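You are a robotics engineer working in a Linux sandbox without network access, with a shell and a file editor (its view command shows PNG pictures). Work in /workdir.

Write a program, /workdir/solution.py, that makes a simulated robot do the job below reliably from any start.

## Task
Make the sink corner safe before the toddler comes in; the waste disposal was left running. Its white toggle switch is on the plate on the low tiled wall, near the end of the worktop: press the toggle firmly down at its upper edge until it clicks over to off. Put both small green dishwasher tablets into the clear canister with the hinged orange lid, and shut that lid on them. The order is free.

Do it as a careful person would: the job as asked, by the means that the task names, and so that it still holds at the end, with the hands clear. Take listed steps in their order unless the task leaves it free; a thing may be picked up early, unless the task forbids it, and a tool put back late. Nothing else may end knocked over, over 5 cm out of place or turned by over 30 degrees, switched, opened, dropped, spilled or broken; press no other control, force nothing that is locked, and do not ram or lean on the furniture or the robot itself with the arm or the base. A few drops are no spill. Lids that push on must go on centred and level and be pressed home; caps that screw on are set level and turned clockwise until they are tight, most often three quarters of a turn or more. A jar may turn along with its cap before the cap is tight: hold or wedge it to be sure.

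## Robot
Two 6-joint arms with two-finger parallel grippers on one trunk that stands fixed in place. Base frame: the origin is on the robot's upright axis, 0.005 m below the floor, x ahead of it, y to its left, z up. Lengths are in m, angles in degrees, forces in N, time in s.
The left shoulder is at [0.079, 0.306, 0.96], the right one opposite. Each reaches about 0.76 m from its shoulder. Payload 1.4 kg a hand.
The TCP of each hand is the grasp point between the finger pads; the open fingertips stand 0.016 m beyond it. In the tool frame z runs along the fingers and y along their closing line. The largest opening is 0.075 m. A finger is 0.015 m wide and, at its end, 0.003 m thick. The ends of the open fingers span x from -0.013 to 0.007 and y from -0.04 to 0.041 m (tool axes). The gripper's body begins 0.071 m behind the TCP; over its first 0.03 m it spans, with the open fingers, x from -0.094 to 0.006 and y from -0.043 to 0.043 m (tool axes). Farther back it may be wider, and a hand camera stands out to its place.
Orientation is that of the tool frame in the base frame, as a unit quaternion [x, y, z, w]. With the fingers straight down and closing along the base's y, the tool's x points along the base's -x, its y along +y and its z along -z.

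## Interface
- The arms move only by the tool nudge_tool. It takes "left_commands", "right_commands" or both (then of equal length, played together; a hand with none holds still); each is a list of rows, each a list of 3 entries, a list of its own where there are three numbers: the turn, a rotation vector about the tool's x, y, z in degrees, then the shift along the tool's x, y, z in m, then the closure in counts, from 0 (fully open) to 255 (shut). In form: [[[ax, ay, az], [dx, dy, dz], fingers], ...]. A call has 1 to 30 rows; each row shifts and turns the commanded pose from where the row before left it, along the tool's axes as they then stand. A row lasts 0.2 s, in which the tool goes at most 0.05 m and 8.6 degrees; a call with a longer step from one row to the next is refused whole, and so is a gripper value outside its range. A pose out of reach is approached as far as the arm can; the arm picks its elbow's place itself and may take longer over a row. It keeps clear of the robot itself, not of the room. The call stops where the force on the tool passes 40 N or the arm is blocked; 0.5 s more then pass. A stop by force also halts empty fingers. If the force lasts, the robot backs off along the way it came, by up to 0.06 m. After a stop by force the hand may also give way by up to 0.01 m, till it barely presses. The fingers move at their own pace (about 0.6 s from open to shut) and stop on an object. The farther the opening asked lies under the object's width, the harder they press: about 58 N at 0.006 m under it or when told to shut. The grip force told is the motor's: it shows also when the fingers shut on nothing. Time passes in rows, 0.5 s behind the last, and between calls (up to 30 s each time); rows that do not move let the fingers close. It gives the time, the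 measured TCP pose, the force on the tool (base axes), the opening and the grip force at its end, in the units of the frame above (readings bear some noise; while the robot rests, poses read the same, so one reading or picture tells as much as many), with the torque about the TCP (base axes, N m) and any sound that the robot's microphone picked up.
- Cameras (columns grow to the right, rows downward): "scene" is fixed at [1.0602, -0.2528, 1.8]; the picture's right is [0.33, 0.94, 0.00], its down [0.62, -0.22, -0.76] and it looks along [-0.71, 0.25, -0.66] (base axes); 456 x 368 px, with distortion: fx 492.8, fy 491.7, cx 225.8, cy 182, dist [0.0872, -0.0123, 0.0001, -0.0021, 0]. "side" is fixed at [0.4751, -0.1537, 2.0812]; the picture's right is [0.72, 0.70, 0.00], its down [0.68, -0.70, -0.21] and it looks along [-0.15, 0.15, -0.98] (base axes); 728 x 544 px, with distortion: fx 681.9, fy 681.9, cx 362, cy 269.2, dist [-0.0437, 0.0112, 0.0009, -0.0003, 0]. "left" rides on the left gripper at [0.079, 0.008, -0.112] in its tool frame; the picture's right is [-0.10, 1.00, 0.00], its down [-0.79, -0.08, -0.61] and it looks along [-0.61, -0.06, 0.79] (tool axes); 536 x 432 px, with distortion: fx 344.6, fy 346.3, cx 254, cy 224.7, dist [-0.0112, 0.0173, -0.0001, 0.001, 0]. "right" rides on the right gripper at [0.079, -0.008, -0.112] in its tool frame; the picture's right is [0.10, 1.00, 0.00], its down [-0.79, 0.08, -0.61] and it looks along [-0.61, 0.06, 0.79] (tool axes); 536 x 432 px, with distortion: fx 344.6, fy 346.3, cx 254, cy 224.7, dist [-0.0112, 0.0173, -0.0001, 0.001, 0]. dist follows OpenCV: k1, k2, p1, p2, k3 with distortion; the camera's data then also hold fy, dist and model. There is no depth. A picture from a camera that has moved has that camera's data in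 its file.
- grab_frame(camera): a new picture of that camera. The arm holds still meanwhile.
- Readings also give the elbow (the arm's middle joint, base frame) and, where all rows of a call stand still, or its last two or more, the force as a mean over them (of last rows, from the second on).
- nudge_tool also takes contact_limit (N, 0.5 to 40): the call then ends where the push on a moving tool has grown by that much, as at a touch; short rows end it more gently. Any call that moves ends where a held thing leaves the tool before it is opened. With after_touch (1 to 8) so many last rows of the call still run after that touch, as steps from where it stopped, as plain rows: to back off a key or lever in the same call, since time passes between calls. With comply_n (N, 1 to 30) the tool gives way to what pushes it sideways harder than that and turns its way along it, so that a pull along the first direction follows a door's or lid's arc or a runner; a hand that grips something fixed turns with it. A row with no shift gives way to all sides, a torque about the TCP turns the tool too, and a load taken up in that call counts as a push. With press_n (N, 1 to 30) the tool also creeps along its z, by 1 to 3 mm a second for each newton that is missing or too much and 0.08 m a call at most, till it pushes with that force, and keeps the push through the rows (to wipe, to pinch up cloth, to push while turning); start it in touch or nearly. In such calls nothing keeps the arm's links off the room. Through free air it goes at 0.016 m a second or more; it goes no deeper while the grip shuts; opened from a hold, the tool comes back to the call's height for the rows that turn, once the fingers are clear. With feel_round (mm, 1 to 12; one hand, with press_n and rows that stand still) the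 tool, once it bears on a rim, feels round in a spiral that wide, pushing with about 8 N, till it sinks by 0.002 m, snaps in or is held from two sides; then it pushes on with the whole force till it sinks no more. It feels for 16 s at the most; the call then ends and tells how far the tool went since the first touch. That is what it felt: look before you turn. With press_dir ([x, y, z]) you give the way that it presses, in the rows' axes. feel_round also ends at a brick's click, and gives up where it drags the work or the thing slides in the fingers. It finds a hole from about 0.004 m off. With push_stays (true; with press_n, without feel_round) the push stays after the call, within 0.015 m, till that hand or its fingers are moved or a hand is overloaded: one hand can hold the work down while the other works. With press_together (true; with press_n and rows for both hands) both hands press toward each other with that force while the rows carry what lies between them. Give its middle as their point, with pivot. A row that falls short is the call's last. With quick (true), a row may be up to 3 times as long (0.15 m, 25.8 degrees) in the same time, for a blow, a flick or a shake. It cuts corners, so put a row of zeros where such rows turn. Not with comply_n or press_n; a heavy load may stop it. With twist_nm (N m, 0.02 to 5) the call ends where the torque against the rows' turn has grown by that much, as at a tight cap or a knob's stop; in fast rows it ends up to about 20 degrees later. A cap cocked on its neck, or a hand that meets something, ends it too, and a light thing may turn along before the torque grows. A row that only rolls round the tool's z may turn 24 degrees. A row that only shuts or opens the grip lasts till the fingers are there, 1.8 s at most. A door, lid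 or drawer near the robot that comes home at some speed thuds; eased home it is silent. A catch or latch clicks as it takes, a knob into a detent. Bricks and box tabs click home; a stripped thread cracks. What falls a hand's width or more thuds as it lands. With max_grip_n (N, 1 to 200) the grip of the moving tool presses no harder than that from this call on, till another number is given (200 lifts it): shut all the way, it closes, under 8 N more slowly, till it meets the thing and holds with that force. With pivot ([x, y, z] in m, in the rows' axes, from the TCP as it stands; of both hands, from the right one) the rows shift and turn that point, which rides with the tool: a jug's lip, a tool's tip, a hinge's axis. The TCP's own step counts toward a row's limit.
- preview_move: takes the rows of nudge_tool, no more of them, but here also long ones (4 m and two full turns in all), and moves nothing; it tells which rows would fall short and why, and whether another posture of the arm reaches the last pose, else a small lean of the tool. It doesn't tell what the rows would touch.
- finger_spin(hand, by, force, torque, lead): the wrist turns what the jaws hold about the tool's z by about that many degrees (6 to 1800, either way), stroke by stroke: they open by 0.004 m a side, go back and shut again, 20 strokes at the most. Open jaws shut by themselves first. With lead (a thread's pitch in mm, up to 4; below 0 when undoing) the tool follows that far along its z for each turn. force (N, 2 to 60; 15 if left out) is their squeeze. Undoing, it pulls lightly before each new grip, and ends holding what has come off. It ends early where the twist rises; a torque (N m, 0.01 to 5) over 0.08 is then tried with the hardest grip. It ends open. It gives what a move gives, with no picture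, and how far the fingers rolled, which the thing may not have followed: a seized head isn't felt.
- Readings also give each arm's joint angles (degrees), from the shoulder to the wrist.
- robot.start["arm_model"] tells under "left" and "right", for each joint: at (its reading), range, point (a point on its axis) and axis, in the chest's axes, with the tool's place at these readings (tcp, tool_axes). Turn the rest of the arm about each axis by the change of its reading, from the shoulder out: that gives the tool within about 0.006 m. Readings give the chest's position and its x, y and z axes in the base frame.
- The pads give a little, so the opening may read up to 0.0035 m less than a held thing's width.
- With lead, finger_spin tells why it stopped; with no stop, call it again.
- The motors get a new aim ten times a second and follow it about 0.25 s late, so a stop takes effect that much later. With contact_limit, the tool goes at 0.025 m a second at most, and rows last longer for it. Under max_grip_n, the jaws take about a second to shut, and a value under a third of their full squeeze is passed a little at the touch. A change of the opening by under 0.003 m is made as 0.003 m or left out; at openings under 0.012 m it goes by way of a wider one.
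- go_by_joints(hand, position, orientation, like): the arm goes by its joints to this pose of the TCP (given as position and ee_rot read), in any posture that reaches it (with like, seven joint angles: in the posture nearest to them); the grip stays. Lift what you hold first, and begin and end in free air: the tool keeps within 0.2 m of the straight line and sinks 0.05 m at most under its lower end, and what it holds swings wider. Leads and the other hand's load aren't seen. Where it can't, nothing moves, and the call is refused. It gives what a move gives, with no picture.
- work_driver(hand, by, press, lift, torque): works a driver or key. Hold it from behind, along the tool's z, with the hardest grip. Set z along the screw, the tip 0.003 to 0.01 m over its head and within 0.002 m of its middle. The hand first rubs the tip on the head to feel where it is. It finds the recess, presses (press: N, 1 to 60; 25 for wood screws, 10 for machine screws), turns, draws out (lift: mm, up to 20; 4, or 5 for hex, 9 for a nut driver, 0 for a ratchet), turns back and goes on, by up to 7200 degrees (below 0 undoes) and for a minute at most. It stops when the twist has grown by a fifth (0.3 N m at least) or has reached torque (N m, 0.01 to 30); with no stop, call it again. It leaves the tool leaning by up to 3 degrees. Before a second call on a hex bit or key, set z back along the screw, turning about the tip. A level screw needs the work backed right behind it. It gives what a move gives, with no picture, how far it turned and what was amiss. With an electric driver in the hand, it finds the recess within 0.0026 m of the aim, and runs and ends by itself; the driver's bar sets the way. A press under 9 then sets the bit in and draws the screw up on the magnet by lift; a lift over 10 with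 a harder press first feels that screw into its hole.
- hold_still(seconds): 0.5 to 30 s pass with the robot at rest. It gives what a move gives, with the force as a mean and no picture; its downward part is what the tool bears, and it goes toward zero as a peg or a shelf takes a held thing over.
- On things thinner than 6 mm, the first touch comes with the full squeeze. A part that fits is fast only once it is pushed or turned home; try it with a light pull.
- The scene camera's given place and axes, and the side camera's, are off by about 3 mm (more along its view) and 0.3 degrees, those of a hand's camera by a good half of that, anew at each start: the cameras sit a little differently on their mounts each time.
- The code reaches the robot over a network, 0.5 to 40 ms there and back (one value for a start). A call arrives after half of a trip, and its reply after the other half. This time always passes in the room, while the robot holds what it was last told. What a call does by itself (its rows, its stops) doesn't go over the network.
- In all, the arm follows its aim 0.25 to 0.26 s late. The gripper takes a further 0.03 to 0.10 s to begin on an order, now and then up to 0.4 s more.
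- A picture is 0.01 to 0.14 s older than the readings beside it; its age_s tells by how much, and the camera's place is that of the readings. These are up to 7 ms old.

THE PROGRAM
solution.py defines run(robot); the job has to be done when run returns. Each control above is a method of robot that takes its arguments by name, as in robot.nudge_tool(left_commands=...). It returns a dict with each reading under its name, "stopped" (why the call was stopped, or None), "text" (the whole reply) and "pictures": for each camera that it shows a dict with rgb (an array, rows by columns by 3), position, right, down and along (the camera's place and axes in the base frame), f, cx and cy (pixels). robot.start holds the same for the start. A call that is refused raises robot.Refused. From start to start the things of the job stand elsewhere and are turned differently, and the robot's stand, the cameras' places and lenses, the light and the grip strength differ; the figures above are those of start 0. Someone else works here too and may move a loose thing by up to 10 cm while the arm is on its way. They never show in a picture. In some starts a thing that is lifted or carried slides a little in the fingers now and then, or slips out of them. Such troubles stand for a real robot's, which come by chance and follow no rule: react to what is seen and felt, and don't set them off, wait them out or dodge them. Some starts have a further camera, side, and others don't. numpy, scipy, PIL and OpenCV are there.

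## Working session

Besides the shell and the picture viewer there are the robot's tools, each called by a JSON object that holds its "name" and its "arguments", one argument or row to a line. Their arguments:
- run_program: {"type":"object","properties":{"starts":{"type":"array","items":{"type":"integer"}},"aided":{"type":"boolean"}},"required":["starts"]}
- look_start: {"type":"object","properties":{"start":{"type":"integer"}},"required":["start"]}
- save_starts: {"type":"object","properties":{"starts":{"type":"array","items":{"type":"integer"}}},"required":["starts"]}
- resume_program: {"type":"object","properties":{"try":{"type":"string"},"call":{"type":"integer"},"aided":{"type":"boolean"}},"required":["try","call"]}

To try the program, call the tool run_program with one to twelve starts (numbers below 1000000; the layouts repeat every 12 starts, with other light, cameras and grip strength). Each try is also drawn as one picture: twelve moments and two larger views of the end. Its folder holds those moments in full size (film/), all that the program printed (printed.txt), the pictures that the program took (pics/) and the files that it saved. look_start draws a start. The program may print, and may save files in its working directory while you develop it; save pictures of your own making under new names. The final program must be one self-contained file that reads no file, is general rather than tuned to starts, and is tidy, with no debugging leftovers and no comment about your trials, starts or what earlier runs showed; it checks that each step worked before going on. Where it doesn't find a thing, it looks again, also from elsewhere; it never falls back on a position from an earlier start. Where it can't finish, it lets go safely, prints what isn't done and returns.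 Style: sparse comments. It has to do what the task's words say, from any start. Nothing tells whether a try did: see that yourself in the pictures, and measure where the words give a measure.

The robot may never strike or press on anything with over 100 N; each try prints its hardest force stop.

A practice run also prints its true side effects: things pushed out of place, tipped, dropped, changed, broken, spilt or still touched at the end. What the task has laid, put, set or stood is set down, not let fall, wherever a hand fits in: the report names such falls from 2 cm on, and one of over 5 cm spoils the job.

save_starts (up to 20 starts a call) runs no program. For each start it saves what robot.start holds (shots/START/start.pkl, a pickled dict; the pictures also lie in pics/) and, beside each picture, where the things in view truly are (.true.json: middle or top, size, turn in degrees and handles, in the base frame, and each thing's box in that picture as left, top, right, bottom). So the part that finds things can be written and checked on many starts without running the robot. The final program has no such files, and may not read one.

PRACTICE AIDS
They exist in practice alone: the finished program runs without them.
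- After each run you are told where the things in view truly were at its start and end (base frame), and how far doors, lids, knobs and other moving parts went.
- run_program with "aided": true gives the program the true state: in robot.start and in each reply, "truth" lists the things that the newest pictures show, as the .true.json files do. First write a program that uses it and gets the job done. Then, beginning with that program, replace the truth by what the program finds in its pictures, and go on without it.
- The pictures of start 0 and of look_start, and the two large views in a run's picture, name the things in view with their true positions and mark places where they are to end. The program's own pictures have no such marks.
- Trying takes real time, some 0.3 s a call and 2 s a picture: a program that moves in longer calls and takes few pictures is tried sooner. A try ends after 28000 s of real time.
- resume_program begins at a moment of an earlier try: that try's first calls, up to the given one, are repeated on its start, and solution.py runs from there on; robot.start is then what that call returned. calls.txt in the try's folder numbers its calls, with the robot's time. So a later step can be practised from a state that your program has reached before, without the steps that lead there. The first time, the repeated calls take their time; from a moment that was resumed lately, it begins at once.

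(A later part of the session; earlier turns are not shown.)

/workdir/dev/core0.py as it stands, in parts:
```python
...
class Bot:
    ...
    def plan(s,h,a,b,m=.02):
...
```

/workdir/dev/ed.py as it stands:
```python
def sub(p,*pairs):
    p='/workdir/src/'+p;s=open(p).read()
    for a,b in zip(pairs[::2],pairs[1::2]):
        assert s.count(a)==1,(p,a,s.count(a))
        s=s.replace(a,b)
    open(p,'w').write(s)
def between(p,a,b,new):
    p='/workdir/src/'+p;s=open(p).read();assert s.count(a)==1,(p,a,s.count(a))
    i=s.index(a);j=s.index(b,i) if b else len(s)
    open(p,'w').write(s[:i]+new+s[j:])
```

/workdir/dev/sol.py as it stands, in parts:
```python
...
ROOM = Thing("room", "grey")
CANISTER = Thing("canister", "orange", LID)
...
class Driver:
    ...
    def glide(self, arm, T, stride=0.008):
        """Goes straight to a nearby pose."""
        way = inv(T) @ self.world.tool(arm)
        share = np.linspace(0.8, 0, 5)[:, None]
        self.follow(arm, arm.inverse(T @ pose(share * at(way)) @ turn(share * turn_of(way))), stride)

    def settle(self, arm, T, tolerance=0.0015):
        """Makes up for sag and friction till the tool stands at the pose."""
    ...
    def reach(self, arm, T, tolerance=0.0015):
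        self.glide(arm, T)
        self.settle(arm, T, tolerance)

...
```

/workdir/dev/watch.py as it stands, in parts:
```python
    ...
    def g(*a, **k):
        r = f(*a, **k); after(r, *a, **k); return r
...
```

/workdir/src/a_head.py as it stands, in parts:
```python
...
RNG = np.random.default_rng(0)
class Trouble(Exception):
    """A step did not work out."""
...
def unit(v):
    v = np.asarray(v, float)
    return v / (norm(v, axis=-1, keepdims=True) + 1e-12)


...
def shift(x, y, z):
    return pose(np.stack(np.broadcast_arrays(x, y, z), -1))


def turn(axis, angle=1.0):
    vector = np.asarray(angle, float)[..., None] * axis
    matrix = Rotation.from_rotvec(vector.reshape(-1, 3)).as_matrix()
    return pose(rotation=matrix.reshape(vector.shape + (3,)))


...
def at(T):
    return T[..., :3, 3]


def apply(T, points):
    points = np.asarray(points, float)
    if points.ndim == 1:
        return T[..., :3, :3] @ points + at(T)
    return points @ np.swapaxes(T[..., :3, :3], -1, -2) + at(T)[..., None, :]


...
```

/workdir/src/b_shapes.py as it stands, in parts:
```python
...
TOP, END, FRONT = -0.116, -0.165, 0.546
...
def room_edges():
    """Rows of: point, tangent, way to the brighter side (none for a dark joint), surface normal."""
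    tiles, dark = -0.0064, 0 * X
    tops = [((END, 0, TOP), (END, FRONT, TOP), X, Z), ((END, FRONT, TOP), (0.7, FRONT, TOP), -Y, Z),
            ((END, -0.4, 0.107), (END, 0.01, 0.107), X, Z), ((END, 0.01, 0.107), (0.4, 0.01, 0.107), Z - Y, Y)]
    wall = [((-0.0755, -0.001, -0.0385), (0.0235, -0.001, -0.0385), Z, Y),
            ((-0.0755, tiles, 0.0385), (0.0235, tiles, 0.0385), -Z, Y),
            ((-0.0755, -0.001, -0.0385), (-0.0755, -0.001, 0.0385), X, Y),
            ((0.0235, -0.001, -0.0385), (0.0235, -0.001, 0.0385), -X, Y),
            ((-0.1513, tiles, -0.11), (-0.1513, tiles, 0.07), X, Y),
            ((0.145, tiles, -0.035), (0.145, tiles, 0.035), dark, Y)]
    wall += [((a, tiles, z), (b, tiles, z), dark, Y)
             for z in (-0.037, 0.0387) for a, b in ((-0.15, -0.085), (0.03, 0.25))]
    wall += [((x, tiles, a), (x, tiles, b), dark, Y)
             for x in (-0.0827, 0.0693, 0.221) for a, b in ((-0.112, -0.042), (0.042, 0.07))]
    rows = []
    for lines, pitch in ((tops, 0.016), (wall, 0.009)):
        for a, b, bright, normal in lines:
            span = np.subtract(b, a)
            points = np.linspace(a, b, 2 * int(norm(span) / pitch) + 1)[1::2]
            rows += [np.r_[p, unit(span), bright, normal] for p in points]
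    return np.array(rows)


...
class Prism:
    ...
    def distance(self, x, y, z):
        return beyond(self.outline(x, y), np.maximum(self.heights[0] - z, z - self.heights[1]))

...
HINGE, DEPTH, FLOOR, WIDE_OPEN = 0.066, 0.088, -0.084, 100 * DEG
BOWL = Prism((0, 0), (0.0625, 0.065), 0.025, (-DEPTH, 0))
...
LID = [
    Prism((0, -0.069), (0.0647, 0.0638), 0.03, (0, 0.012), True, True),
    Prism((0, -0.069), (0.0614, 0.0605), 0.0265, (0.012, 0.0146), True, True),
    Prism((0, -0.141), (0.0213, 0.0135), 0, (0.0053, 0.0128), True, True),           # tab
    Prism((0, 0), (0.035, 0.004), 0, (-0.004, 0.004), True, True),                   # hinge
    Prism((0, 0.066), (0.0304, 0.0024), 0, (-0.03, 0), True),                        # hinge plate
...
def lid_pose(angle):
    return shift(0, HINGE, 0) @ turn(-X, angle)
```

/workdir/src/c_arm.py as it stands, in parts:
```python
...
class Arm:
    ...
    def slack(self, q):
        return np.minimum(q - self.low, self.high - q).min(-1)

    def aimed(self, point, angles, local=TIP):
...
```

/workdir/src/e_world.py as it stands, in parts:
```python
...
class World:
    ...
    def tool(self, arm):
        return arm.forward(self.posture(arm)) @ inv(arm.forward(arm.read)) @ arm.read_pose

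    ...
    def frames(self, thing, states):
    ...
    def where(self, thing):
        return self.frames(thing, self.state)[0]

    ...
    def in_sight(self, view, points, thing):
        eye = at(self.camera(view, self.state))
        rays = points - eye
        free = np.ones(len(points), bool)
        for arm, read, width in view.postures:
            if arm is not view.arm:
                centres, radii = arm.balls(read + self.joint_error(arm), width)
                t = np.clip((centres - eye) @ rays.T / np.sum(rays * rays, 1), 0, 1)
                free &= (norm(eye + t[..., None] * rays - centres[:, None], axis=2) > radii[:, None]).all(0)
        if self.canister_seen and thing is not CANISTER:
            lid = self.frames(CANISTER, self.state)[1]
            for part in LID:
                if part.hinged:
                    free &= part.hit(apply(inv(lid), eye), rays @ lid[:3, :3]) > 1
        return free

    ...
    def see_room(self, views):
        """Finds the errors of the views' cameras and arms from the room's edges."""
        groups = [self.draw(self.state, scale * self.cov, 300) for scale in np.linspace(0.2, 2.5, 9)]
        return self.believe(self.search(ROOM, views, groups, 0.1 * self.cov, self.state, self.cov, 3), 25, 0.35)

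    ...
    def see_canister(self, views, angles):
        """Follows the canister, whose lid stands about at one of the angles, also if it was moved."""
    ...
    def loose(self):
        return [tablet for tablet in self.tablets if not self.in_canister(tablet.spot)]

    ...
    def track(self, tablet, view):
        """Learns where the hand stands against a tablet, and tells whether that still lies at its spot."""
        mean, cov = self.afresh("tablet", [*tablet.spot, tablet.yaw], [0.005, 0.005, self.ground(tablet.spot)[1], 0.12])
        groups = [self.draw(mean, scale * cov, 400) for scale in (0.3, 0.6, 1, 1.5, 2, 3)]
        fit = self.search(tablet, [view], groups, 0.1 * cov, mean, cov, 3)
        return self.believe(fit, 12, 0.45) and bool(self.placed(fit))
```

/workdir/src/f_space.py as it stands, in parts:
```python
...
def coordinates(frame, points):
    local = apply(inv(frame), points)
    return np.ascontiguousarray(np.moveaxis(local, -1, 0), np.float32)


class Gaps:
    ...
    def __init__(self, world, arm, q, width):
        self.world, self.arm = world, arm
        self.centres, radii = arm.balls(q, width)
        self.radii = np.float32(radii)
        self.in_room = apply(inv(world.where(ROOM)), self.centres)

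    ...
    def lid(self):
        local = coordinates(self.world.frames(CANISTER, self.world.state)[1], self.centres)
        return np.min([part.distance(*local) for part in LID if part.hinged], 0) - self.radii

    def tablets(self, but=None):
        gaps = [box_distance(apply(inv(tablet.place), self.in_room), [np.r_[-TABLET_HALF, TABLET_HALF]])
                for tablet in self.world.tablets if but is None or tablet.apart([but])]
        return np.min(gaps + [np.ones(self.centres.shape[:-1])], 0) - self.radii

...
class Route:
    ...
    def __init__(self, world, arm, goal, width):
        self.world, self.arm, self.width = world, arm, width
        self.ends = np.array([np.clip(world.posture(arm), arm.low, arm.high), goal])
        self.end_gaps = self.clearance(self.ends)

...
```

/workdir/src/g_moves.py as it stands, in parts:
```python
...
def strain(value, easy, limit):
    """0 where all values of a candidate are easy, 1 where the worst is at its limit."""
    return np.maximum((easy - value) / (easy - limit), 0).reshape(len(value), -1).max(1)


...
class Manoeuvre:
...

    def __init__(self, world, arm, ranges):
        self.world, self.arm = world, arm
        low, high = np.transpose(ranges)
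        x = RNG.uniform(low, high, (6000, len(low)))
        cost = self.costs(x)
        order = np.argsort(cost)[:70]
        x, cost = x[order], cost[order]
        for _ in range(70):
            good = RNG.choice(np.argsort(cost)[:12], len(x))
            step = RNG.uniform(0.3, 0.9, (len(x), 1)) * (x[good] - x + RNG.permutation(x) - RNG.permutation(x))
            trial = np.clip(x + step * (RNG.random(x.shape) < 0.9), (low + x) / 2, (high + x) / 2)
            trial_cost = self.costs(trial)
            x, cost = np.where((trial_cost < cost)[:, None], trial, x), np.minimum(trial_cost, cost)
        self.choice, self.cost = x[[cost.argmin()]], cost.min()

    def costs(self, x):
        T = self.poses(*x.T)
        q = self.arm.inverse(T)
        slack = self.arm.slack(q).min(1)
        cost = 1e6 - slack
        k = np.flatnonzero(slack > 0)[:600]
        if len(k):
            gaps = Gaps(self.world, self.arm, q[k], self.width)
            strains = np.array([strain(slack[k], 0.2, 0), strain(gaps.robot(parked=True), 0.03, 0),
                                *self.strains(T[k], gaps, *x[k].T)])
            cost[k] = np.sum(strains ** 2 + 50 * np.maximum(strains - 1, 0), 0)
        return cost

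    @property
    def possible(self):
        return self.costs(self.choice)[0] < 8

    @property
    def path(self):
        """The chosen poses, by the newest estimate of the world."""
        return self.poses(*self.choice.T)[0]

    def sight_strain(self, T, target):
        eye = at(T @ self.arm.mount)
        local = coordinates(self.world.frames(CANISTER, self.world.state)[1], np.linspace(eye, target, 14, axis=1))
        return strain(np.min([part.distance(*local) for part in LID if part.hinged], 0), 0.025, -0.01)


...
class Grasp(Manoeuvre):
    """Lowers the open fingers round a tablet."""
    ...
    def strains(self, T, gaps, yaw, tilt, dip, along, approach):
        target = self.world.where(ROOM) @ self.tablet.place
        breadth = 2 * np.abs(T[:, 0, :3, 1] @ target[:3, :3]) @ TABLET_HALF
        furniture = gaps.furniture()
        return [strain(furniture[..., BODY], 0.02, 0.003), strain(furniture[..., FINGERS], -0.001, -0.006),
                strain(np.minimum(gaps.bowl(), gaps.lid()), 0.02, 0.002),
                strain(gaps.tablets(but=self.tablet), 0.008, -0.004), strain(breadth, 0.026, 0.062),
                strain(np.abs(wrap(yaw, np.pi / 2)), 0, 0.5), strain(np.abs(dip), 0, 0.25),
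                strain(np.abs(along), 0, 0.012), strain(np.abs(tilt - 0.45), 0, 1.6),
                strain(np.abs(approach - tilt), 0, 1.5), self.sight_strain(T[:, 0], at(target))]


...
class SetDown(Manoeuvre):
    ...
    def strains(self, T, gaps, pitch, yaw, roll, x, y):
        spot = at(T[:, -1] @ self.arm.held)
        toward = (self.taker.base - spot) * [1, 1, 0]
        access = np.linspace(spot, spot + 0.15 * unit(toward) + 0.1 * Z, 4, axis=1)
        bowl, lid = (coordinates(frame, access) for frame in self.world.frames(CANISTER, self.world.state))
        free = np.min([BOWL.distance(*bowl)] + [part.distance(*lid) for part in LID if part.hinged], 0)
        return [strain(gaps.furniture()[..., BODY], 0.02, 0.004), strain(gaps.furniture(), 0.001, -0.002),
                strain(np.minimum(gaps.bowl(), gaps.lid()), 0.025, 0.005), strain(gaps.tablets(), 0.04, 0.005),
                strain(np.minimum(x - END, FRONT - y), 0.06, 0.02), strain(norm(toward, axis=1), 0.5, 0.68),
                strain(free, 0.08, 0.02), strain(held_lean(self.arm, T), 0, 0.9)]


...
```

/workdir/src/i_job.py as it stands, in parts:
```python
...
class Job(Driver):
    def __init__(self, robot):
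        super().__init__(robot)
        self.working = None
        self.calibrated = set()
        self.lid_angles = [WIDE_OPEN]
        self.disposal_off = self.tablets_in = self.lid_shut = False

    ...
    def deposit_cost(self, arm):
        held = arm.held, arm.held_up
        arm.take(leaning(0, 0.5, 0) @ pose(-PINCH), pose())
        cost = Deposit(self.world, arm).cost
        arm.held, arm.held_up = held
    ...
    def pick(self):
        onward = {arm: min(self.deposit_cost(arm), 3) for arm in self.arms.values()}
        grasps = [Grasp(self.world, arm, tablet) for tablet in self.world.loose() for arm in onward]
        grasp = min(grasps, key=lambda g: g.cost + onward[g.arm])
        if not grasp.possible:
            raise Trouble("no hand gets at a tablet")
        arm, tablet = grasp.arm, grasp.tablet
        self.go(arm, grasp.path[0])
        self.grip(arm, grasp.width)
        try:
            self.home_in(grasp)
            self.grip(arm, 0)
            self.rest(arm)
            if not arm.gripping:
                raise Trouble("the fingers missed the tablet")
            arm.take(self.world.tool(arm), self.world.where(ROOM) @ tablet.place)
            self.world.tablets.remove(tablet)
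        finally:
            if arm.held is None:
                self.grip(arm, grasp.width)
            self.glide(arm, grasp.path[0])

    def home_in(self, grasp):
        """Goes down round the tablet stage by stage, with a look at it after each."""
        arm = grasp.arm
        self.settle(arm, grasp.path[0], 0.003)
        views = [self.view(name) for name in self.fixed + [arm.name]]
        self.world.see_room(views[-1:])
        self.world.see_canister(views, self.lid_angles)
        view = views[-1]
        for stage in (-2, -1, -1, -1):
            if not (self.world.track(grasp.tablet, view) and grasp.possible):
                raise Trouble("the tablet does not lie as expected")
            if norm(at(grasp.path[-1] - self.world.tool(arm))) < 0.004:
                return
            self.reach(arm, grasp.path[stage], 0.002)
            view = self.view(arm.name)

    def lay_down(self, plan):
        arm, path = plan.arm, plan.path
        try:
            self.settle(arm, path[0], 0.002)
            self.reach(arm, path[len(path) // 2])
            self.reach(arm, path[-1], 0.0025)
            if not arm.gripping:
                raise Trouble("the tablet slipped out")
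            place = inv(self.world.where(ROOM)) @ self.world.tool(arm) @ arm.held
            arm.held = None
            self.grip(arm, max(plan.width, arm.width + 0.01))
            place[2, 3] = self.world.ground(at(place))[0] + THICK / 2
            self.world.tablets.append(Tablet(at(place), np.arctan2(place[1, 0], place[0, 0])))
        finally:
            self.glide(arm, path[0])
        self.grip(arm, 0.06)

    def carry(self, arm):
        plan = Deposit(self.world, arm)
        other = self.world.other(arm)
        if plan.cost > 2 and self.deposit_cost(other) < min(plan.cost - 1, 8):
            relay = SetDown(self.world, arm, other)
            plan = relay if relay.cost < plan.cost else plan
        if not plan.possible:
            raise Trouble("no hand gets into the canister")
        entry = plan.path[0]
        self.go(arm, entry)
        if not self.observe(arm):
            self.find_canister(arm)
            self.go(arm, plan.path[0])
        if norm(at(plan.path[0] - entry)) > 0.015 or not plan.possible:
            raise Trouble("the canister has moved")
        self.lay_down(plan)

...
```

View /workdir/pics/a.png

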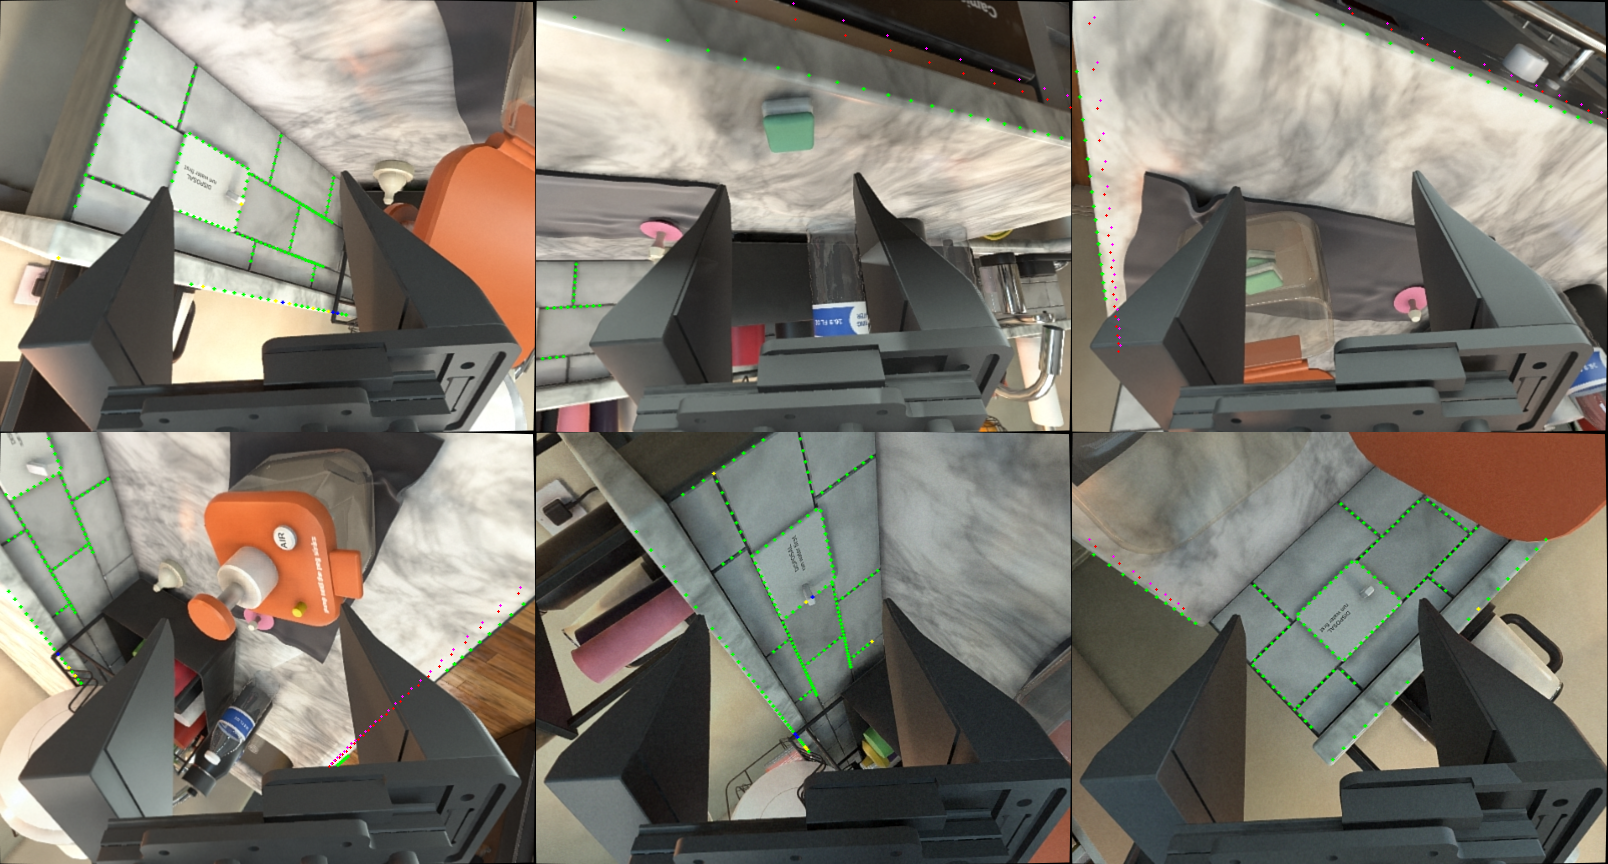

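```bash
cd /workdir/dev && export OMP_NUM_THREADS=1 OPENBLAS_NUM_THREADS=1 && python3 - <<'E'
from ed import *
sub('b_shapes.py','''    tiles, dark = -0.0064, 0 * X
    tops = [((END, 0, TOP), (END, FRONT, TOP), X, Z), ((END, FRONT, TOP), (0.7, FRONT, TOP), -Y, Z),
''','''    tiles, under, dark = -0.0064, TOP - 0.02, 0 * X
    tops = [((END, 0, TOP), (END, FRONT, TOP), X, Z), ((END, FRONT, TOP), (0.7, FRONT, TOP), -Y, Z),
            ((END, 0, under), (END, FRONT, under), Z, -5 * X), ((END, FRONT, under), (0.7, FRONT, under), Z, 5 * Y),
''')
sub('c_arm.py','''        return np.minimum(q - self.low, self.high - q).min(-1)
''','''        """How far the joints are from their limits; a nearly straight elbow leaves little reach to spare."""
        bend = q[..., 2] - self.low[2]
        return np.minimum(np.minimum(q - self.low, self.high - q).min(-1), 0.7 * bend ** 2)
''')
sub('e_world.py','''        free = np.ones(len(points), bool)
''','''        free = np.full(len(points), eye[2] > self["room"][2] + TOP)
''')
between('g_moves.py','''    def __init__(self, world, arm, ranges):''','    def costs(self, x):','''    def __init__(self, world, arm, ranges):
        self.world, self.arm = world, arm
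        self.low, self.high = np.transpose(ranges)
        self.choose(self.low, self.high, 70)
        self.possible = self.cost < 8

    def choose(self, low, high, rounds):
        x = RNG.uniform(low, high, (6000, len(low)))
        cost = self.costs(x)
        order = np.argsort(cost)[:70]
        x, cost = x[order], cost[order]
        for _ in range(rounds):
            good = RNG.choice(np.argsort(cost)[:12], len(x))
            step = RNG.uniform(0.3, 0.9, (len(x), 1)) * (x[good] - x + RNG.permutation(x) - RNG.permutation(x))
            trial = np.clip(x + step * (RNG.random(x.shape) < 0.9), (low + x) / 2, (high + x) / 2)
            trial_cost = self.costs(trial)
            x, cost = np.where((trial_cost < cost)[:, None], trial, x), np.minimum(trial_cost, cost)
        self.choice, self.cost = x[[cost.argmin()]], cost.min()

    def revise(self):
        """Adapts the choice a little to the newest estimate of the world, and tells whether it will still do."""
        if self.costs(self.choice)[0] > self.cost + 0.2:
            leeway = 0.05 * (self.high - self.low)
            self.choose(*np.clip(self.choice + [-leeway, leeway], self.low, self.high), 25)
        return self.cost < 16

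''')
sub('g_moves.py','''    @property
    def possible(self):
        return self.costs(self.choice)[0] < 8

''','','''                strain(np.abs(approach - tilt), 0, 1.5), self.sight_strain(T[:, 0], at(target))]
''','''                strain(np.abs(approach - tilt), 0, 1.5), self.sight_strain(T[:, 0], at(target)),
                strain(self.steepness(T), 0.3, -0.8)]

    def steepness(self, T):
        """The sine of the angle at which the hand's camera looks down on the tablet."""
        return unit(at(T @ self.arm.mount) - apply(self.world.where(ROOM), self.tablet.spot))[..., 2]
''','''        return strain(np.min([part.distance(*local) for part in LID if part.hinged], 0), 0.025, -0.01)
''','''        return np.minimum(strain(lid_distance(local), 0.025, -0.01), 1)
''','''        free = np.min([BOWL.distance(*bowl)] + [part.distance(*lid) for part in LID if part.hinged], 0)
''','''        free = np.minimum(BOWL.distance(*bowl), lid_distance(lid))
''')
sub('f_space.py','''        local = coordinates(self.world.frames(CANISTER, self.world.state)[1], self.centres)
        return np.min([part.distance(*local) for part in LID if part.hinged], 0) - self.radii
''','''        return lid_distance(coordinates(self.world.lid, self.centres)) - self.radii
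''')
sub('g_moves.py','''coordinates(self.world.frames(CANISTER, self.world.state)[1], np.linspace''','''coordinates(self.world.lid, np.linspace''')
sub('e_world.py','''    @property
    def lid_angle(self):''','''    @property
    def lid(self):
        return self.frames(CANISTER, self.state)[1]

    @property
    def lid_angle(self):''','''            lid = self.frames(CANISTER, self.state)[1]
''','''            lid = self.lid
''')
sub('b_shapes.py','''    return shift(0, HINGE, 0) @ turn(-X, angle)
''','''    return shift(0, HINGE, 0) @ turn(-X, angle)


def lid_distance(coordinates):
    return np.min([part.distance(*coordinates) for part in LID if part.hinged], 0)
''')
between('i_job.py','''    def home_in(self, grasp):''','    def lay_down(self, plan):','''    def home_in(self, grasp):
        """Goes down round the tablet stage by stage; where the camera is too low to tell, it touches down."""
        arm, world = grasp.arm, self.world
        self.settle(arm, grasp.path[0], 0.003)
        views = [self.view(name) for name in self.fixed + [arm.name]]
        world.see_room(views[-1:])
        world.see_canister(views, self.lid_angles)
        view = views[-1]
        for stage in (-2, -1, -1, -1):
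            steepness = grasp.steepness(world.tool(arm))
            seen = steepness > 0.1 and world.track(grasp.tablet, view)
            if not seen and steepness > 0.25 and stage == -2 or not grasp.revise():
                raise Trouble("the tablet does not lie as expected")
            if norm(at(grasp.path[-1] - world.tool(arm))) < 0.004:
                break
            self.reach(arm, grasp.path[stage], 0.002)
            view = self.view(arm.name)
        if not seen:
            self.glide(arm, shift(0, 0, -0.008) @ grasp.path[-1])

''')
sub('i_job.py','''or not plan.possible:
            raise Trouble("the canister has moved")''','''or not plan.revise():
            raise Trouble("the canister has moved")''',
'''        onward = {arm: min(self.deposit_cost(arm), 3) for arm in self.arms.values()}
        grasps = [Grasp(self.world, arm, tablet) for tablet in self.world.loose() for arm in onward]
        grasp = min(grasps, key=lambda g: g.cost + onward[g.arm])
        if not grasp.possible:
            raise Trouble("no hand gets at a tablet")
        arm, tablet = grasp.arm, grasp.tablet
''','''        onward = {arm: min(self.deposit_cost(arm), 2) + self.misses[arm] for arm in self.arms.values()}
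        grasps = [Grasp(self.world, arm, tablet) for tablet in self.world.loose() for arm in onward]
        grasp = min(grasps, key=lambda g: (not g.possible, g.cost + onward[g.arm]))
        if not grasp.possible:
            raise Trouble("no hand gets at a tablet")
        arm, tablet = grasp.arm, grasp.tablet
        self.misses[arm] += 1
''','''            self.world.tablets.remove(tablet)
''','''            self.world.tablets.remove(tablet)
            self.misses[arm] = 0
''','''        self.calibrated = set()
''','''        self.calibrated = set()
        self.misses = dict.fromkeys(self.arms.values(), 0)
''')
E
python3 build.py shim.py watch.py; python3 t_plan.py 0 12
```

```text
     0 route 71 45 route -1 45 | flick  0.0  0.0 | tab  0.1>  0.5 99.0       | tab  0.0>  0.2 99.0       | swing  0.0  0.0 | press  0.1  0.0 9s
     1 route 38 45 route 49 45 | flick 99.0  0.0 | tab  0.2>  1.0 99.0       | tab  0.0>  1.1  0.2>  0.4 | swing  0.5  1.2 | press  0.0  0.0 9s
     2 route 14 45 route 143 45 | flick 99.0  0.3 | tab  0.0>  0.9 99.0       | tab  1.1>  1.3 20.5       | swing  0.0  0.0 | press  0.1  0.2 7s
     3 route 22 45 route 24 45 | flick  1.3  0.0 | tab  0.2>  0.6 99.0       | tab  0.1>  0.4  0.4>  0.4 | swing  0.0  0.3 | press  0.0  0.0 9s
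     4 route 45 45 route  9 45 | flick 99.0  0.0 | tab  0.3>  0.6 99.0       | tab  0.0>  0.3  0.4>  0.3 | swing  0.0  0.2 | press  0.0  0.0 9s
     5 route 22 45 route 11 45 | flick 16.8  0.4 | tab  0.1>  3.5 99.0       | tab  0.0>  3.8  2.2>  1.0 | swing  0.0  0.0 | press  0.1  0.1 9s
     6 route 13 45 route 143 45 | flick 66.4  1.8 | tab  0.0>  0.5 99.0       | tab  0.0>  0.5 99.0       | swing  0.0  0.0 | press  0.1  0.4 7s
     7 route 144 45 route 12 45 | flick 99.0  0.0 | tab 99.0        3.1>  1.1 | tab  0.4> 99.0  0.1>  0.5 | swing 99.0  0.0 | press  0.7  0.0 7s
     8 route  8 45 route 14 28 | flick  0.1  0.0 | tab  0.5>  0.6 99.0       | tab  0.0>  0.2  0.1>  0.7 | swing  0.0  1.2 | press  0.0  0.0 10s
     9 route 10 45 route 102 45 | flick 99.0  0.3 | tab  0.1>  1.3 99.0       | tab  0.1>  1.3  0.0>  0.6 | swing  0.0  0.0 | press  0.1  0.0 9s
    10 route 104 45 route 36 45 | flick  1.6  0.5 | tab  0.2>  0.3 99.0       | tab  0.0>  0.3 99.0       | swing  1.4  0.6 | press  0.0  0.0 8s
    11 route 34 45 route 143 45 | flick 99.0  0.8 | tab  0.0>  0.3 99.0       | tab  0.0>  0.3  0.7> 33.0 | swing  0.0  0.0 | press  0.0  0.1 8s
```

{"name": "run_program", "arguments": {
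  "starts": [5,1,2,23],
  "aided": true
}}

```text
start 5: the program ran to its end; ended at 1648 s after 1109 calls; force stops 0; side effects: none; picture: runs/012_start5/film.png
truly, at the start (base frame, m): disposal switch middle [0.551, -0.308, 1.038], turned to 40.0 degrees (shut 0.0, open 40.0); dishwasher tablet middle [0.654, 0.191, 0.927], turned 33.0 degrees; vacuum canister middle [0.551, -0.094, 0.968], turned 82.0 degrees; dishwasher tablet middle [0.571, 0.15, 0.927], turned 12.0 degrees; vacuum canister lid middle [0.463, -0.085, 1.077], turned to 100.0 degrees (shut 0.0, open 100.0); dishwasher start button middle [0.415, 0.204, 0.795], slid to -0.0 (shut 0.0, open 0.002); vacuum canister pump middle [0.392, -0.074, 1.05], slid to -0.0 (shut 0.0, open 0.03); vacuum indicator peg middle [0.443, -0.119, 1.103], slid to -0.0 (shut 0.0, open 0.01); dishwasher program dial middle [0.69, 0.246, 0.801], turned to 0.0 degrees (shut 0.0, open 240.0); vacuum canister release button middle [0.455, -0.048, 1.106], slid to -0.0 (shut 0.0, open 0.004); drying mat middle [0.559, -0.012, 0.922], its own corners [[0.75, -0.1, 0.925], [0.74, 0.094, 0.924], [0.364, 0.066, 0.922], [0.403, -0.132, 0.923]], 97% lying open; pacifier middle [0.699, -0.028, 0.942], turned 92.0 degrees
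truly, at the end (base frame, m): disposal switch middle [0.551, -0.308, 1.03], turned to -0.0 degrees (shut 0.0, open 40.0); dishwasher tablet middle [0.572, -0.086, 0.953], turned -25.0 degrees; vacuum canister middle [0.541, -0.083, 0.967], turned 80.0 degrees; dishwasher tablet middle [0.571, -0.088, 0.938], turned -12.0 degrees; vacuum canister lid middle [0.543, -0.087, 1.022], turned to -0.0 degrees (shut 0.0, open 100.0); vacuum canister pump middle [0.531, -0.089, 1.097], slid to -0.0 (shut 0.0, open 0.03); pill bottle middle [0.48, -0.443, 1.369], turned 112.0 degrees; shelf riser middle [0.497, -0.484, 1.234], turned 97.0 degrees; vacuum indicator peg middle [0.566, -0.128, 1.029], slid to -0.0 (shut 0.0, open 0.01); pill bottle middle [0.525, -0.438, 1.377], turned 118.0 degrees; pill bottle cap middle [0.48, -0.443, 1.407], turned 112.0 degrees; medicine basket middle [0.497, -0.484, 1.396], turned 97.0 degrees; pill bottle middle [0.482, -0.49, 1.387], turned 97.0 degrees; pill bottle cap middle [0.525, -0.438, 1.422], turned 118.0 degrees; pill bottle middle [0.526, -0.485, 1.372], turned 122.0 degrees; vacuum canister release button middle [0.579, -0.057, 1.031], slid to -0.0 (shut 0.0, open 0.004)
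truly, parts that move: disposal switch turns from 0 (shut) to 40 (open) degrees: 40 at the start, -0 to 40 on the way, -0 at the end; vacuum canister lid turns from 0 (shut) to 100 (open) degrees: 100 at the start, -0 to 100 on the way, -0 at the end; dishwasher start button slides from 0 (shut) to 2 (open) mm: -0 at the start, -0 to -0 on the way, -0 at the end; vacuum canister pump slides from 0 (shut) to 30 (open) mm: -0 at the start, -0 to -0 on the way, -0 at the end; vacuum indicator peg slides from 0 (shut) to 10 (open) mm: -0 at the start, -0 to -0 on the way, -0 at the end; dishwasher program dial turns from 0 (shut) to 240 (open) degrees: 0 at the start, 0 to 0 on the way, 0 at the end; vacuum canister release button slides from 0 (shut) to 4 (open) mm: -0 at the start, -0 to -0 on the way, -0 at the end
   heard 31 click
store_tablets: the tablet does not lie as expected
store_tablets: the tablets do not stay in the canister
store_tablets: the tablets do not stay in the canister
store_tablets: the tablet slipped out
   heard 1080 thud

start 1: the program ran to its end; ended at 345 s after 197 calls; force stops 0; side effects: none; picture: runs/012_start1/film.png
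truly, at the start (base frame, m): disposal switch middle [0.645, -0.319, 1.04], turned to 40.0 degrees (shut 0.0, open 40.0); dishwasher tablet middle [0.683, 0.143, 0.928], turned 150.0 degrees; vacuum canister middle [0.557, -0.053, 0.97], turned -92.0 degrees; dishwasher tablet middle [0.525, 0.189, 0.928], turned 35.0 degrees; vacuum canister lid middle [0.642, -0.055, 1.081], turned to 100.0 degrees (shut 0.0, open 100.0); drying mat middle [0.655, -0.023, 0.924], its own corners [[0.849, -0.109, 0.926], [0.83, 0.082, 0.925], [0.482, 0.066, 0.923], [0.495, -0.123, 0.923]], 92% lying open; dishwasher program dial middle [0.812, 0.228, 0.803], turned to 0.0 degrees (shut 0.0, open 240.0)
truly, at the end (base frame, m): disposal switch middle [0.645, -0.319, 1.031], turned to -0.0 degrees (shut 0.0, open 40.0); dishwasher tablet middle [0.546, -0.079, 0.939], turned 160.0 degrees; vacuum canister middle [0.555, -0.053, 0.97], turned -91.0 degrees; dishwasher tablet middle [0.551, -0.036, 0.939], turned 7.0 degrees; vacuum canister lid middle [0.551, -0.053, 1.025], turned to -0.0 degrees (shut 0.0, open 100.0); vacuum canister release button middle [0.52, -0.088, 1.031], slid to -0.0 (shut 0.0, open 0.004); vacuum canister pump middle [0.562, -0.053, 1.1], slid to -0.0 (shut 0.0, open 0.03); vacuum indicator peg middle [0.522, -0.016, 1.033], slid to -0.0 (shut 0.0, open 0.01); shelf riser middle [0.582, -0.491, 1.235], turned 94.0 degrees; pill bottle middle [0.567, -0.45, 1.37], turned 109.0 degrees; medicine basket middle [0.582, -0.491, 1.397], turned 94.0 degrees; drying mat middle [0.655, -0.023, 0.924], its own corners [[0.85, -0.114, 0.925], [0.832, 0.084, 0.925], [0.478, 0.065, 0.923], [0.495, -0.123, 0.923]], 93% lying open; pill bottle middle [0.612, -0.447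, 1.378], turned 115.0 degrees; travel tumbler middle [0.723, -0.502, 1.231], turned 94.0 degrees
truly, parts that move: disposal switch turns from 0 (shut) to 40 (open) degrees: 40 at the start, -0 to 40 on the way, -0 at the end; vacuum canister lid turns from 0 (shut) to 100 (open) degrees: 100 at the start, -0 to 100 on the way, -0 at the end; dishwasher program dial turns from 0 (shut) to 240 (open) degrees: 0 at the start, 0 to 0 on the way, 0 at the end; vacuum indicator peg slides from 0 (shut) to 10 (open) mm: -0 at the start, -0 to -0 on the way, -0 at the end; vacuum canister release button slides from 0 (shut) to 4 (open) mm: -0 at the start, -0 to -0 on the way, -0 at the end; vacuum canister pump slides from 0 (shut) to 30 (open) mm: -0 at the start, -0 to -0 on the way, -0 at the end; dishwasher power button slides from 0 (shut) to 2 (open) mm: -0 at the start, -0 to -0 on the way, -0 at the end
   heard 43 click
   heard 168 thud

start 2: the program ran to its end; ended at 335 s after 170 calls; force stops 0; side effects: none; picture: runs/012_start2/film.png
truly, at the start (base frame, m): disposal switch middle [0.793, -0.112, 1.041], turned to 40.0 degrees (shut 0.0, open 40.0); dishwasher tablet middle [0.624, 0.418, 0.929], turned 21.0 degrees; vacuum canister middle [0.61, 0.148, 0.97], turned 33.0 degrees; dishwasher tablet middle [0.514, 0.228, 0.929], turned 129.0 degrees; vacuum canister lid middle [0.562, 0.221, 1.08], turned to 100.0 degrees (shut 0.0, open 100.0); dishwasher start button middle [0.398, 0.241, 0.798], slid to -0.0 (shut 0.0, open 0.002); vacuum canister pump middle [0.523, 0.282, 1.054], slid to -0.0 (shut 0.0, open 0.03); vacuum indicator peg middle [0.524, 0.214, 1.108], slid to -0.0 (shut 0.0, open 0.01); dishwasher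 program dial middle [0.604, 0.428, 0.804], turned to 0.0 degrees (shut 0.0, open 240.0); vacuum canister release button middle [0.586, 0.251, 1.108], slid to -0.0 (shut 0.0, open 0.004); drying mat middle [0.631, 0.139, 0.925], its own corners [[0.842, 0.172, 0.927], [0.725, 0.327, 0.926], [0.424, 0.107, 0.925], [0.55, -0.051, 0.925]], 100% lying open; dishwasher power button middle [0.655, 0.458, 0.798], slid to -0.0 (shut 0.0, open 0.002)
truly, at the end (base frame, m): disposal switch middle [0.793, -0.112, 1.033], turned to -0.0 degrees (shut 0.0, open 40.0); dishwasher tablet middle [0.64, 0.121, 0.94], turned 43.0 degrees; vacuum canister middle [0.611, 0.147, 0.97], turned 33.0 degrees; dishwasher tablet middle [0.612, 0.132, 0.94], turned -139.0 degrees; vacuum canister lid middle [0.613, 0.145, 1.025], turned to -0.0 degrees (shut 0.0, open 100.0); dishwasher start button middle [0.398, 0.241, 0.798], slid to -0.0 (shut 0.0, open 0.002); vacuum canister pump middle [0.606, 0.155, 1.1], slid to -0.0 (shut 0.0, open 0.03); vacuum indicator peg middle [0.599, 0.1, 1.034], slid to -0.0 (shut 0.0, open 0.01); vacuum canister release button middle [0.659, 0.139, 1.032], slid to -0.0 (shut 0.0, open 0.004); drying mat middle [0.631, 0.139, 0.925], its own corners [[0.842, 0.172, 0.927], [0.725, 0.327, 0.926], [0.424, 0.107, 0.925], [0.55, -0.051, 0.925]], 100% lying open; dishwasher program dial middle [0.604, 0.428, 0.804], turned to 0.0 degrees (shut 0.0, open 240.0); pacifier middle [0.76, 0.204, 0.945], turned 126.0 degrees; dishwasher power button middle [0.655, 0.458, 0.798], slid to -0.0 (shut 0.0, open 0.002)
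truly, parts that move: disposal switch turns from 0 (shut) to 40 (open) degrees: 40 at the start, -0 to 40 on the way, -0 at the end; vacuum canister lid turns from 0 (shut) to 100 (open) degrees: 100 at the start, -0 to 100 on the way, -0 at the end; dishwasher start button slides from 0 (shut) to 2 (open) mm: -0 at the start, -0 to -0 on the way, -0 at the end; vacuum canister pump slides from 0 (shut) to 30 (open) mm: -0 at the start, -0 to -0 on the way, -0 at the end; vacuum indicator peg slides from 0 (shut) to 10 (open) mm: -0 at the start, -0 to -0 on the way, -0 at the end; dishwasher program dial turns from 0 (shut) to 240 (open) degrees: 0 at the start, 0 to 0 on the way, 0 at the end; vacuum canister release button slides from 0 (shut) to 4 (open) mm: -0 at the start, -0 to -0 on the way, -0 at the end; dishwasher power button slides from 0 (shut) to 2 (open) mm: -0 at the start, -0 to -0 on the way, -0 at the end
   heard 35 click
   heard 140 thud

start 23: the program ran to its end; ended at 312 s after 167 calls; force stops 0; side effects: none; picture: runs/012_start23/film.png
truly, at the start (base frame, m): disposal switch middle [0.643, -0.313, 1.04], turned to 40.0 degrees (shut 0.0, open 40.0); dishwasher tablet middle [0.827, 0.197, 0.929], turned 150.0 degrees; vacuum canister middle [0.556, -0.004, 0.97], turned 85.0 degrees; dishwasher tablet middle [0.6, 0.121, 0.929], turned 125.0 degrees; vacuum canister lid middle [0.469, 0.004, 1.079], turned to 100.0 degrees (shut 0.0, open 100.0); dishwasher start button middle [0.574, 0.212, 0.797], slid to -0.0 (shut 0.0, open 0.002); vacuum canister pump middle [0.397, 0.01, 1.053], slid to -0.0 (shut 0.0, open 0.03); vacuum canister release button middle [0.46, 0.041, 1.107], slid to -0.0 (shut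 0.0, open 0.004); vacuum indicator peg middle [0.451, -0.031, 1.107], slid to -0.0 (shut 0.0, open 0.01); drying mat middle [0.677, -0.009, 0.924], its own corners [[0.86, -0.127, 0.926], [0.869, 0.073, 0.926], [0.51, 0.096, 0.924], [0.488, -0.085, 0.924]], 96% lying open; cocoa tin middle [0.024, -0.593, 1.031], turned -153.0 degrees; tea box middle [-0.027, -0.58, 0.876], turned -179.0 degrees
truly, at the end (base frame, m): disposal switch middle [0.643, -0.313, 1.032], turned to -0.0 degrees (shut 0.0, open 40.0); dishwasher tablet middle [0.594, -0.014, 0.954], turned 101.0 degrees; vacuum canister middle [0.557, -0.004, 0.97], turned 85.0 degrees; dishwasher tablet middle [0.592, -0.004, 0.939], turned 124.0 degrees; vacuum canister lid middle [0.56, -0.005, 1.024], turned to -0.0 degrees (shut 0.0, open 100.0); vacuum indicator peg middle [0.587, -0.043, 1.034], slid to -0.0 (shut 0.0, open 0.01); vacuum canister pump middle [0.548, -0.004, 1.1], slid to -0.0 (shut 0.0, open 0.03); shelf riser middle [0.567, -0.48, 1.236], turned 90.0 degrees; vacuum canister release button middle [0.593, 0.029, 1.031], slid to -0.0 (shut 0.0, open 0.004); pill bottle middle [0.555, -0.438, 1.371], turned 105.0 degrees; medicine basket middle [0.567, -0.48, 1.398], turned 90.0 degrees; pill bottle middle [0.551, -0.484, 1.389], turned 89.0 degrees; pill bottle middle [0.601, -0.438, 1.379], turned 111.0 degrees; pill bottle cap middle [0.555, -0.438, 1.408], turned 105.0 degrees; pill bottle middle [0.595, -0.484, 1.374], turned 115.0 degrees; pill bottle middle [0.551, -0.531, 1.379], turned 86.0 degrees
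truly, parts that move: disposal switch turns from 0 (shut) to 40 (open) degrees: 40 at the start, -0 to 40 on the way, -0 at the end; vacuum canister lid turns from 0 (shut) to 100 (open) degrees: 100 at the start, -0 to 100 on the way, -0 at the end; dishwasher start button slides from 0 (shut) to 2 (open) mm: -0 at the start, -0 to -0 on the way, -0 at the end; vacuum canister pump slides from 0 (shut) to 30 (open) mm: -0 at the start, -0 to -0 on the way, -0 at the end; vacuum canister release button slides from 0 (shut) to 4 (open) mm: -0 at the start, -0 to -0 on the way, -0 at the end; vacuum indicator peg slides from 0 (shut) to 10 (open) mm: -0 at the start, -0 to -0 on the way, -0 at the end; dishwasher program dial turns from 0 (shut) to 240 (open) degrees: 0 at the start, 0 to 0 on the way, 0 at the end
   heard 31 click
   heard 141 thud
```

```bash
cd /workdir/runs && grep -E 'plan (Grasp|SetDown|Deposit)|PRINT' 012_start5/notes.txt | grep -v '99.0' | cut -c1-175 | sed -n '1,24p'; echo; grep -B14 -A6 'slipped out' 012_start5/notes.txt | cut -c1-170
```

```text
 31    81 PRINT    heard 31 click
 38    88 plan Deposit left 4.1 [2.265, 0.408, 0.828, -0.007, -0.034, 0.031, -0.267, 0.716] [0.7 1.  0.9 0.  0.  0.5 0.9 0.8 0.  0.3]
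 38    88 plan Deposit right 1.0 [2.556, -0.35, -0.896, 0.003, -0.023, 0.014, -0.317, -0.241] [0.3 0.5 0.6 0.1 0.  0.3 0.4 0.2 0.  0.1]
 38    88 plan Grasp left 0.2 [-0.081, 0.783, -0.062, -0.001, 0.878] [0.1 0.  0.  0.  0.  0.1 0.2 0.2 0.1 0.2 0.1 0.  0.1]
 38    88 plan Grasp left 0.0 [3.14, 0.49, -0.001, -0.0, 0.502] [0. 0. 0. 0. 0. 0. 0. 0. 0. 0. 0. 0. 0.]
 38    88 plan Grasp right 2.5 [-3.016, 0.897, 0.2, -0.005, 0.892] [0.9 0.9 0.  0.  0.  0.2 0.3 0.8 0.4 0.3 0.  0.  0.2]
 56   122 plan Deposit left 3.7 [2.266, 0.406, 0.829, -0.007, -0.036, 0.027, -0.27, 0.711] [0.7 1.  0.9 0.  0.  0.5 0.7 0.7 0.  0.3]
 56   122 plan Deposit right 1.0 [2.559, -0.351, -0.903, 0.003, -0.023, 0.014, -0.316, -0.238] [0.3 0.5 0.6 0.1 0.  0.3 0.3 0.1 0.  0.1]
 56   122 plan SetDown left 0.0 [2.65, 0.316, 0.526, -0.105, 0.398] [0.  0.  0.  0.  0.  0.  0.  0.  0.1]
 76   151 plan Deposit left 4.2 [2.288, 0.405, 0.837, -0.007, -0.033, 0.03, -0.275, 0.709] [0.9 1.  0.9 0.  0.  0.5 0.8 0.8 0.  0.3]
 76   151 plan Deposit right 0.9 [2.551, -0.357, -0.889, 0.003, -0.023, 0.014, -0.319, -0.246] [0.3 0.5 0.6 0.1 0.  0.3 0.3 0.1 0.  0.1]
 76   151 plan Grasp left 0.2 [-1.555, 0.906, 0.013, -0.0, 0.906] [0.  0.  0.  0.  0.  0.3 0.  0.1 0.  0.3 0.  0.  0.2]
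 76   151 plan Grasp left 0.0 [-3.14, 0.447, 0.0, -0.0, 0.443] [0. 0. 0. 0. 0. 0. 0. 0. 0. 0. 0. 0. 0.]
 76   151 plan Grasp right 0.1 [-1.571, 0.45, 0.0, -0.0, 0.45] [0.  0.  0.  0.  0.  0.3 0.  0.  0.  0.  0.  0.  0. ]
 93   185 plan Deposit right 1.1 [2.533, -0.365, -0.901, 0.005, -0.02, 0.015, -0.27, -0.24] [0.3 0.5 0.7 0.1 0.  0.3 0.4 0.2 0.  0.1]
113   221 plan Deposit left 4.1 [2.27, 0.403, 0.842, -0.007, -0.034, 0.031, -0.273, 0.701] [0.7 1.  0.9 0.  0.2 0.5 0.9 0.8 0.  0.3]
113   221 plan Deposit right 1.3 [2.496, -0.404, -0.845, 0.007, -0.022, 0.022, -0.284, -0.239] [0.2 0.4 0.4 0.1 0.5 0.3 0.6 0.5 0.  0.1]
113   221 plan Grasp left 0.1 [-0.081, 0.789, -0.044, -0.0, 0.8] [0.1 0.1 0.  0.  0.  0.1 0.2 0.2 0.  0.2 0.  0.  0.1]
136   260 plan Deposit left 3.6 [2.266, 0.407, 0.829, -0.008, -0.035, 0.028, -0.265, 0.733] [0.7 1.  0.9 0.  0.2 0.4 0.8 0.7 0.  0.3]
136   260 plan Deposit right 1.4 [2.496, -0.407, -0.847, 0.007, -0.022, 0.022, -0.287, -0.241] [0.2 0.4 0.4 0.1 0.5 0.3 0.6 0.5 0.  0.1]
136   260 plan SetDown left 0.0 [2.291, 0.068, -0.042, -0.105, 0.412] [0.  0.  0.  0.  0.  0.  0.1 0.  0.1]
156   287 plan Deposit left 4.1 [2.262, 0.402, 0.841, -0.007, -0.034, 0.032, -0.273, 0.707] [0.7 1.  0.9 0.  0.2 0.5 0.9 0.8 0.  0.3]
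156   287 plan Deposit right 1.2 [2.53, -0.38, -0.843, 0.005, -0.018, 0.017, -0.281, -0.258] [0.3 0.5 0.6 0.1 0.4 0.3 0.4 0.3 0.  0.1]
156   287 plan Grasp left 0.0 [-3.141, 0.449, -0.035, 0.0, 0.45] [0.  0.  0.1 0.  0.  0.  0.  0.1 0.  0.  0.  0.  0. ]

999  1445   see tablet ok sup 30 sh 0.62 sur 0 [30.] at [-101, 418, -107] in tool [3, 2, 14]
1005  1451   settled [1, -2, 2] trim [ 0.4  1.9  2.3  0.7 -1.5  0.2]
1006  1451   see tablet ok sup 29 sh 0.61 sur 0 [29.] at [-100, 418, -107] in tool [2, 2, 13]
1007  1457   grip left 0 27.9 true tablet in tool [8, -1, 14]
1009  1461 plan Deposit left 4.2 [2.227, 0.43, 0.795, -0.007, -0.036, 0.033, -0.264, 0.757] [0.6 1.  0.9 0.  0.2 0.6 0.9 0.9 0.  0.3]
1009  1461 plan Deposit right 1.1 [2.524, -0.379, -0.831, 0.005, -0.019, 0.017, -0.289, -0.265] [0.3 0.4 0.5 0.1 0.4 0.3 0.4 0.3 0.  0.1]
1009  1461 plan SetDown left 0.0 [2.735, 0.372, 0.665, -0.105, 0.397] [0.  0.  0.  0.  0.  0.  0.  0.  0.1]
1014  1470   see room ok sup 48 sh 0.81 sur 0 [48.]
1014  1470   see canister ok sup 107 sh 0.51 sur 43 [50. 54.  4.] at [17, 232, -21] yaw 72 lid 100.0 err [4, -2, 5] truelid 100.0
1014  1470 observed True loose [] stored [[43, 223, -98]]
1014  1470   grip left 0 0.0 
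1016  1473   settled [0, -1, 2] trim [ 0.   0.3  0.7 -1.4  0.3  0.2]
1021  1479   settled [1, -1, 0] trim [ 0.1 -1.   1.1 -1.2 -0.2 -0.2]
1023  1482   settled [0, -1, 2] trim [ 0.1 -0.6  1.4 -1.4 -0.2 -0.1]
1024  1485 PRINT store_tablets: the tablet slipped out
1027  1485   see room ok sup 48 sh 0.81 sur 0 [48.]
1027  1485   see canister ok sup 113 sh 0.53 sur 1 [51. 59.  3.] at [17, 233, -21] yaw 73 lid 99.9 err [3, -1, 5] truelid 100.0
1027  1485     tablet? scene [-112, 424, -108] sup 21 sh 0.59 up 1
1027  1485     tablet? scene [37, 225, -98] sup 18 sh 0.51 up 1
1027  1485     tablet? scene [-112, 424, -108] sup 21 sh 0.59 up 1
1027  1485     tablet? scene [-112, 424, -108] sup 21 sh 0.59 up 1
```

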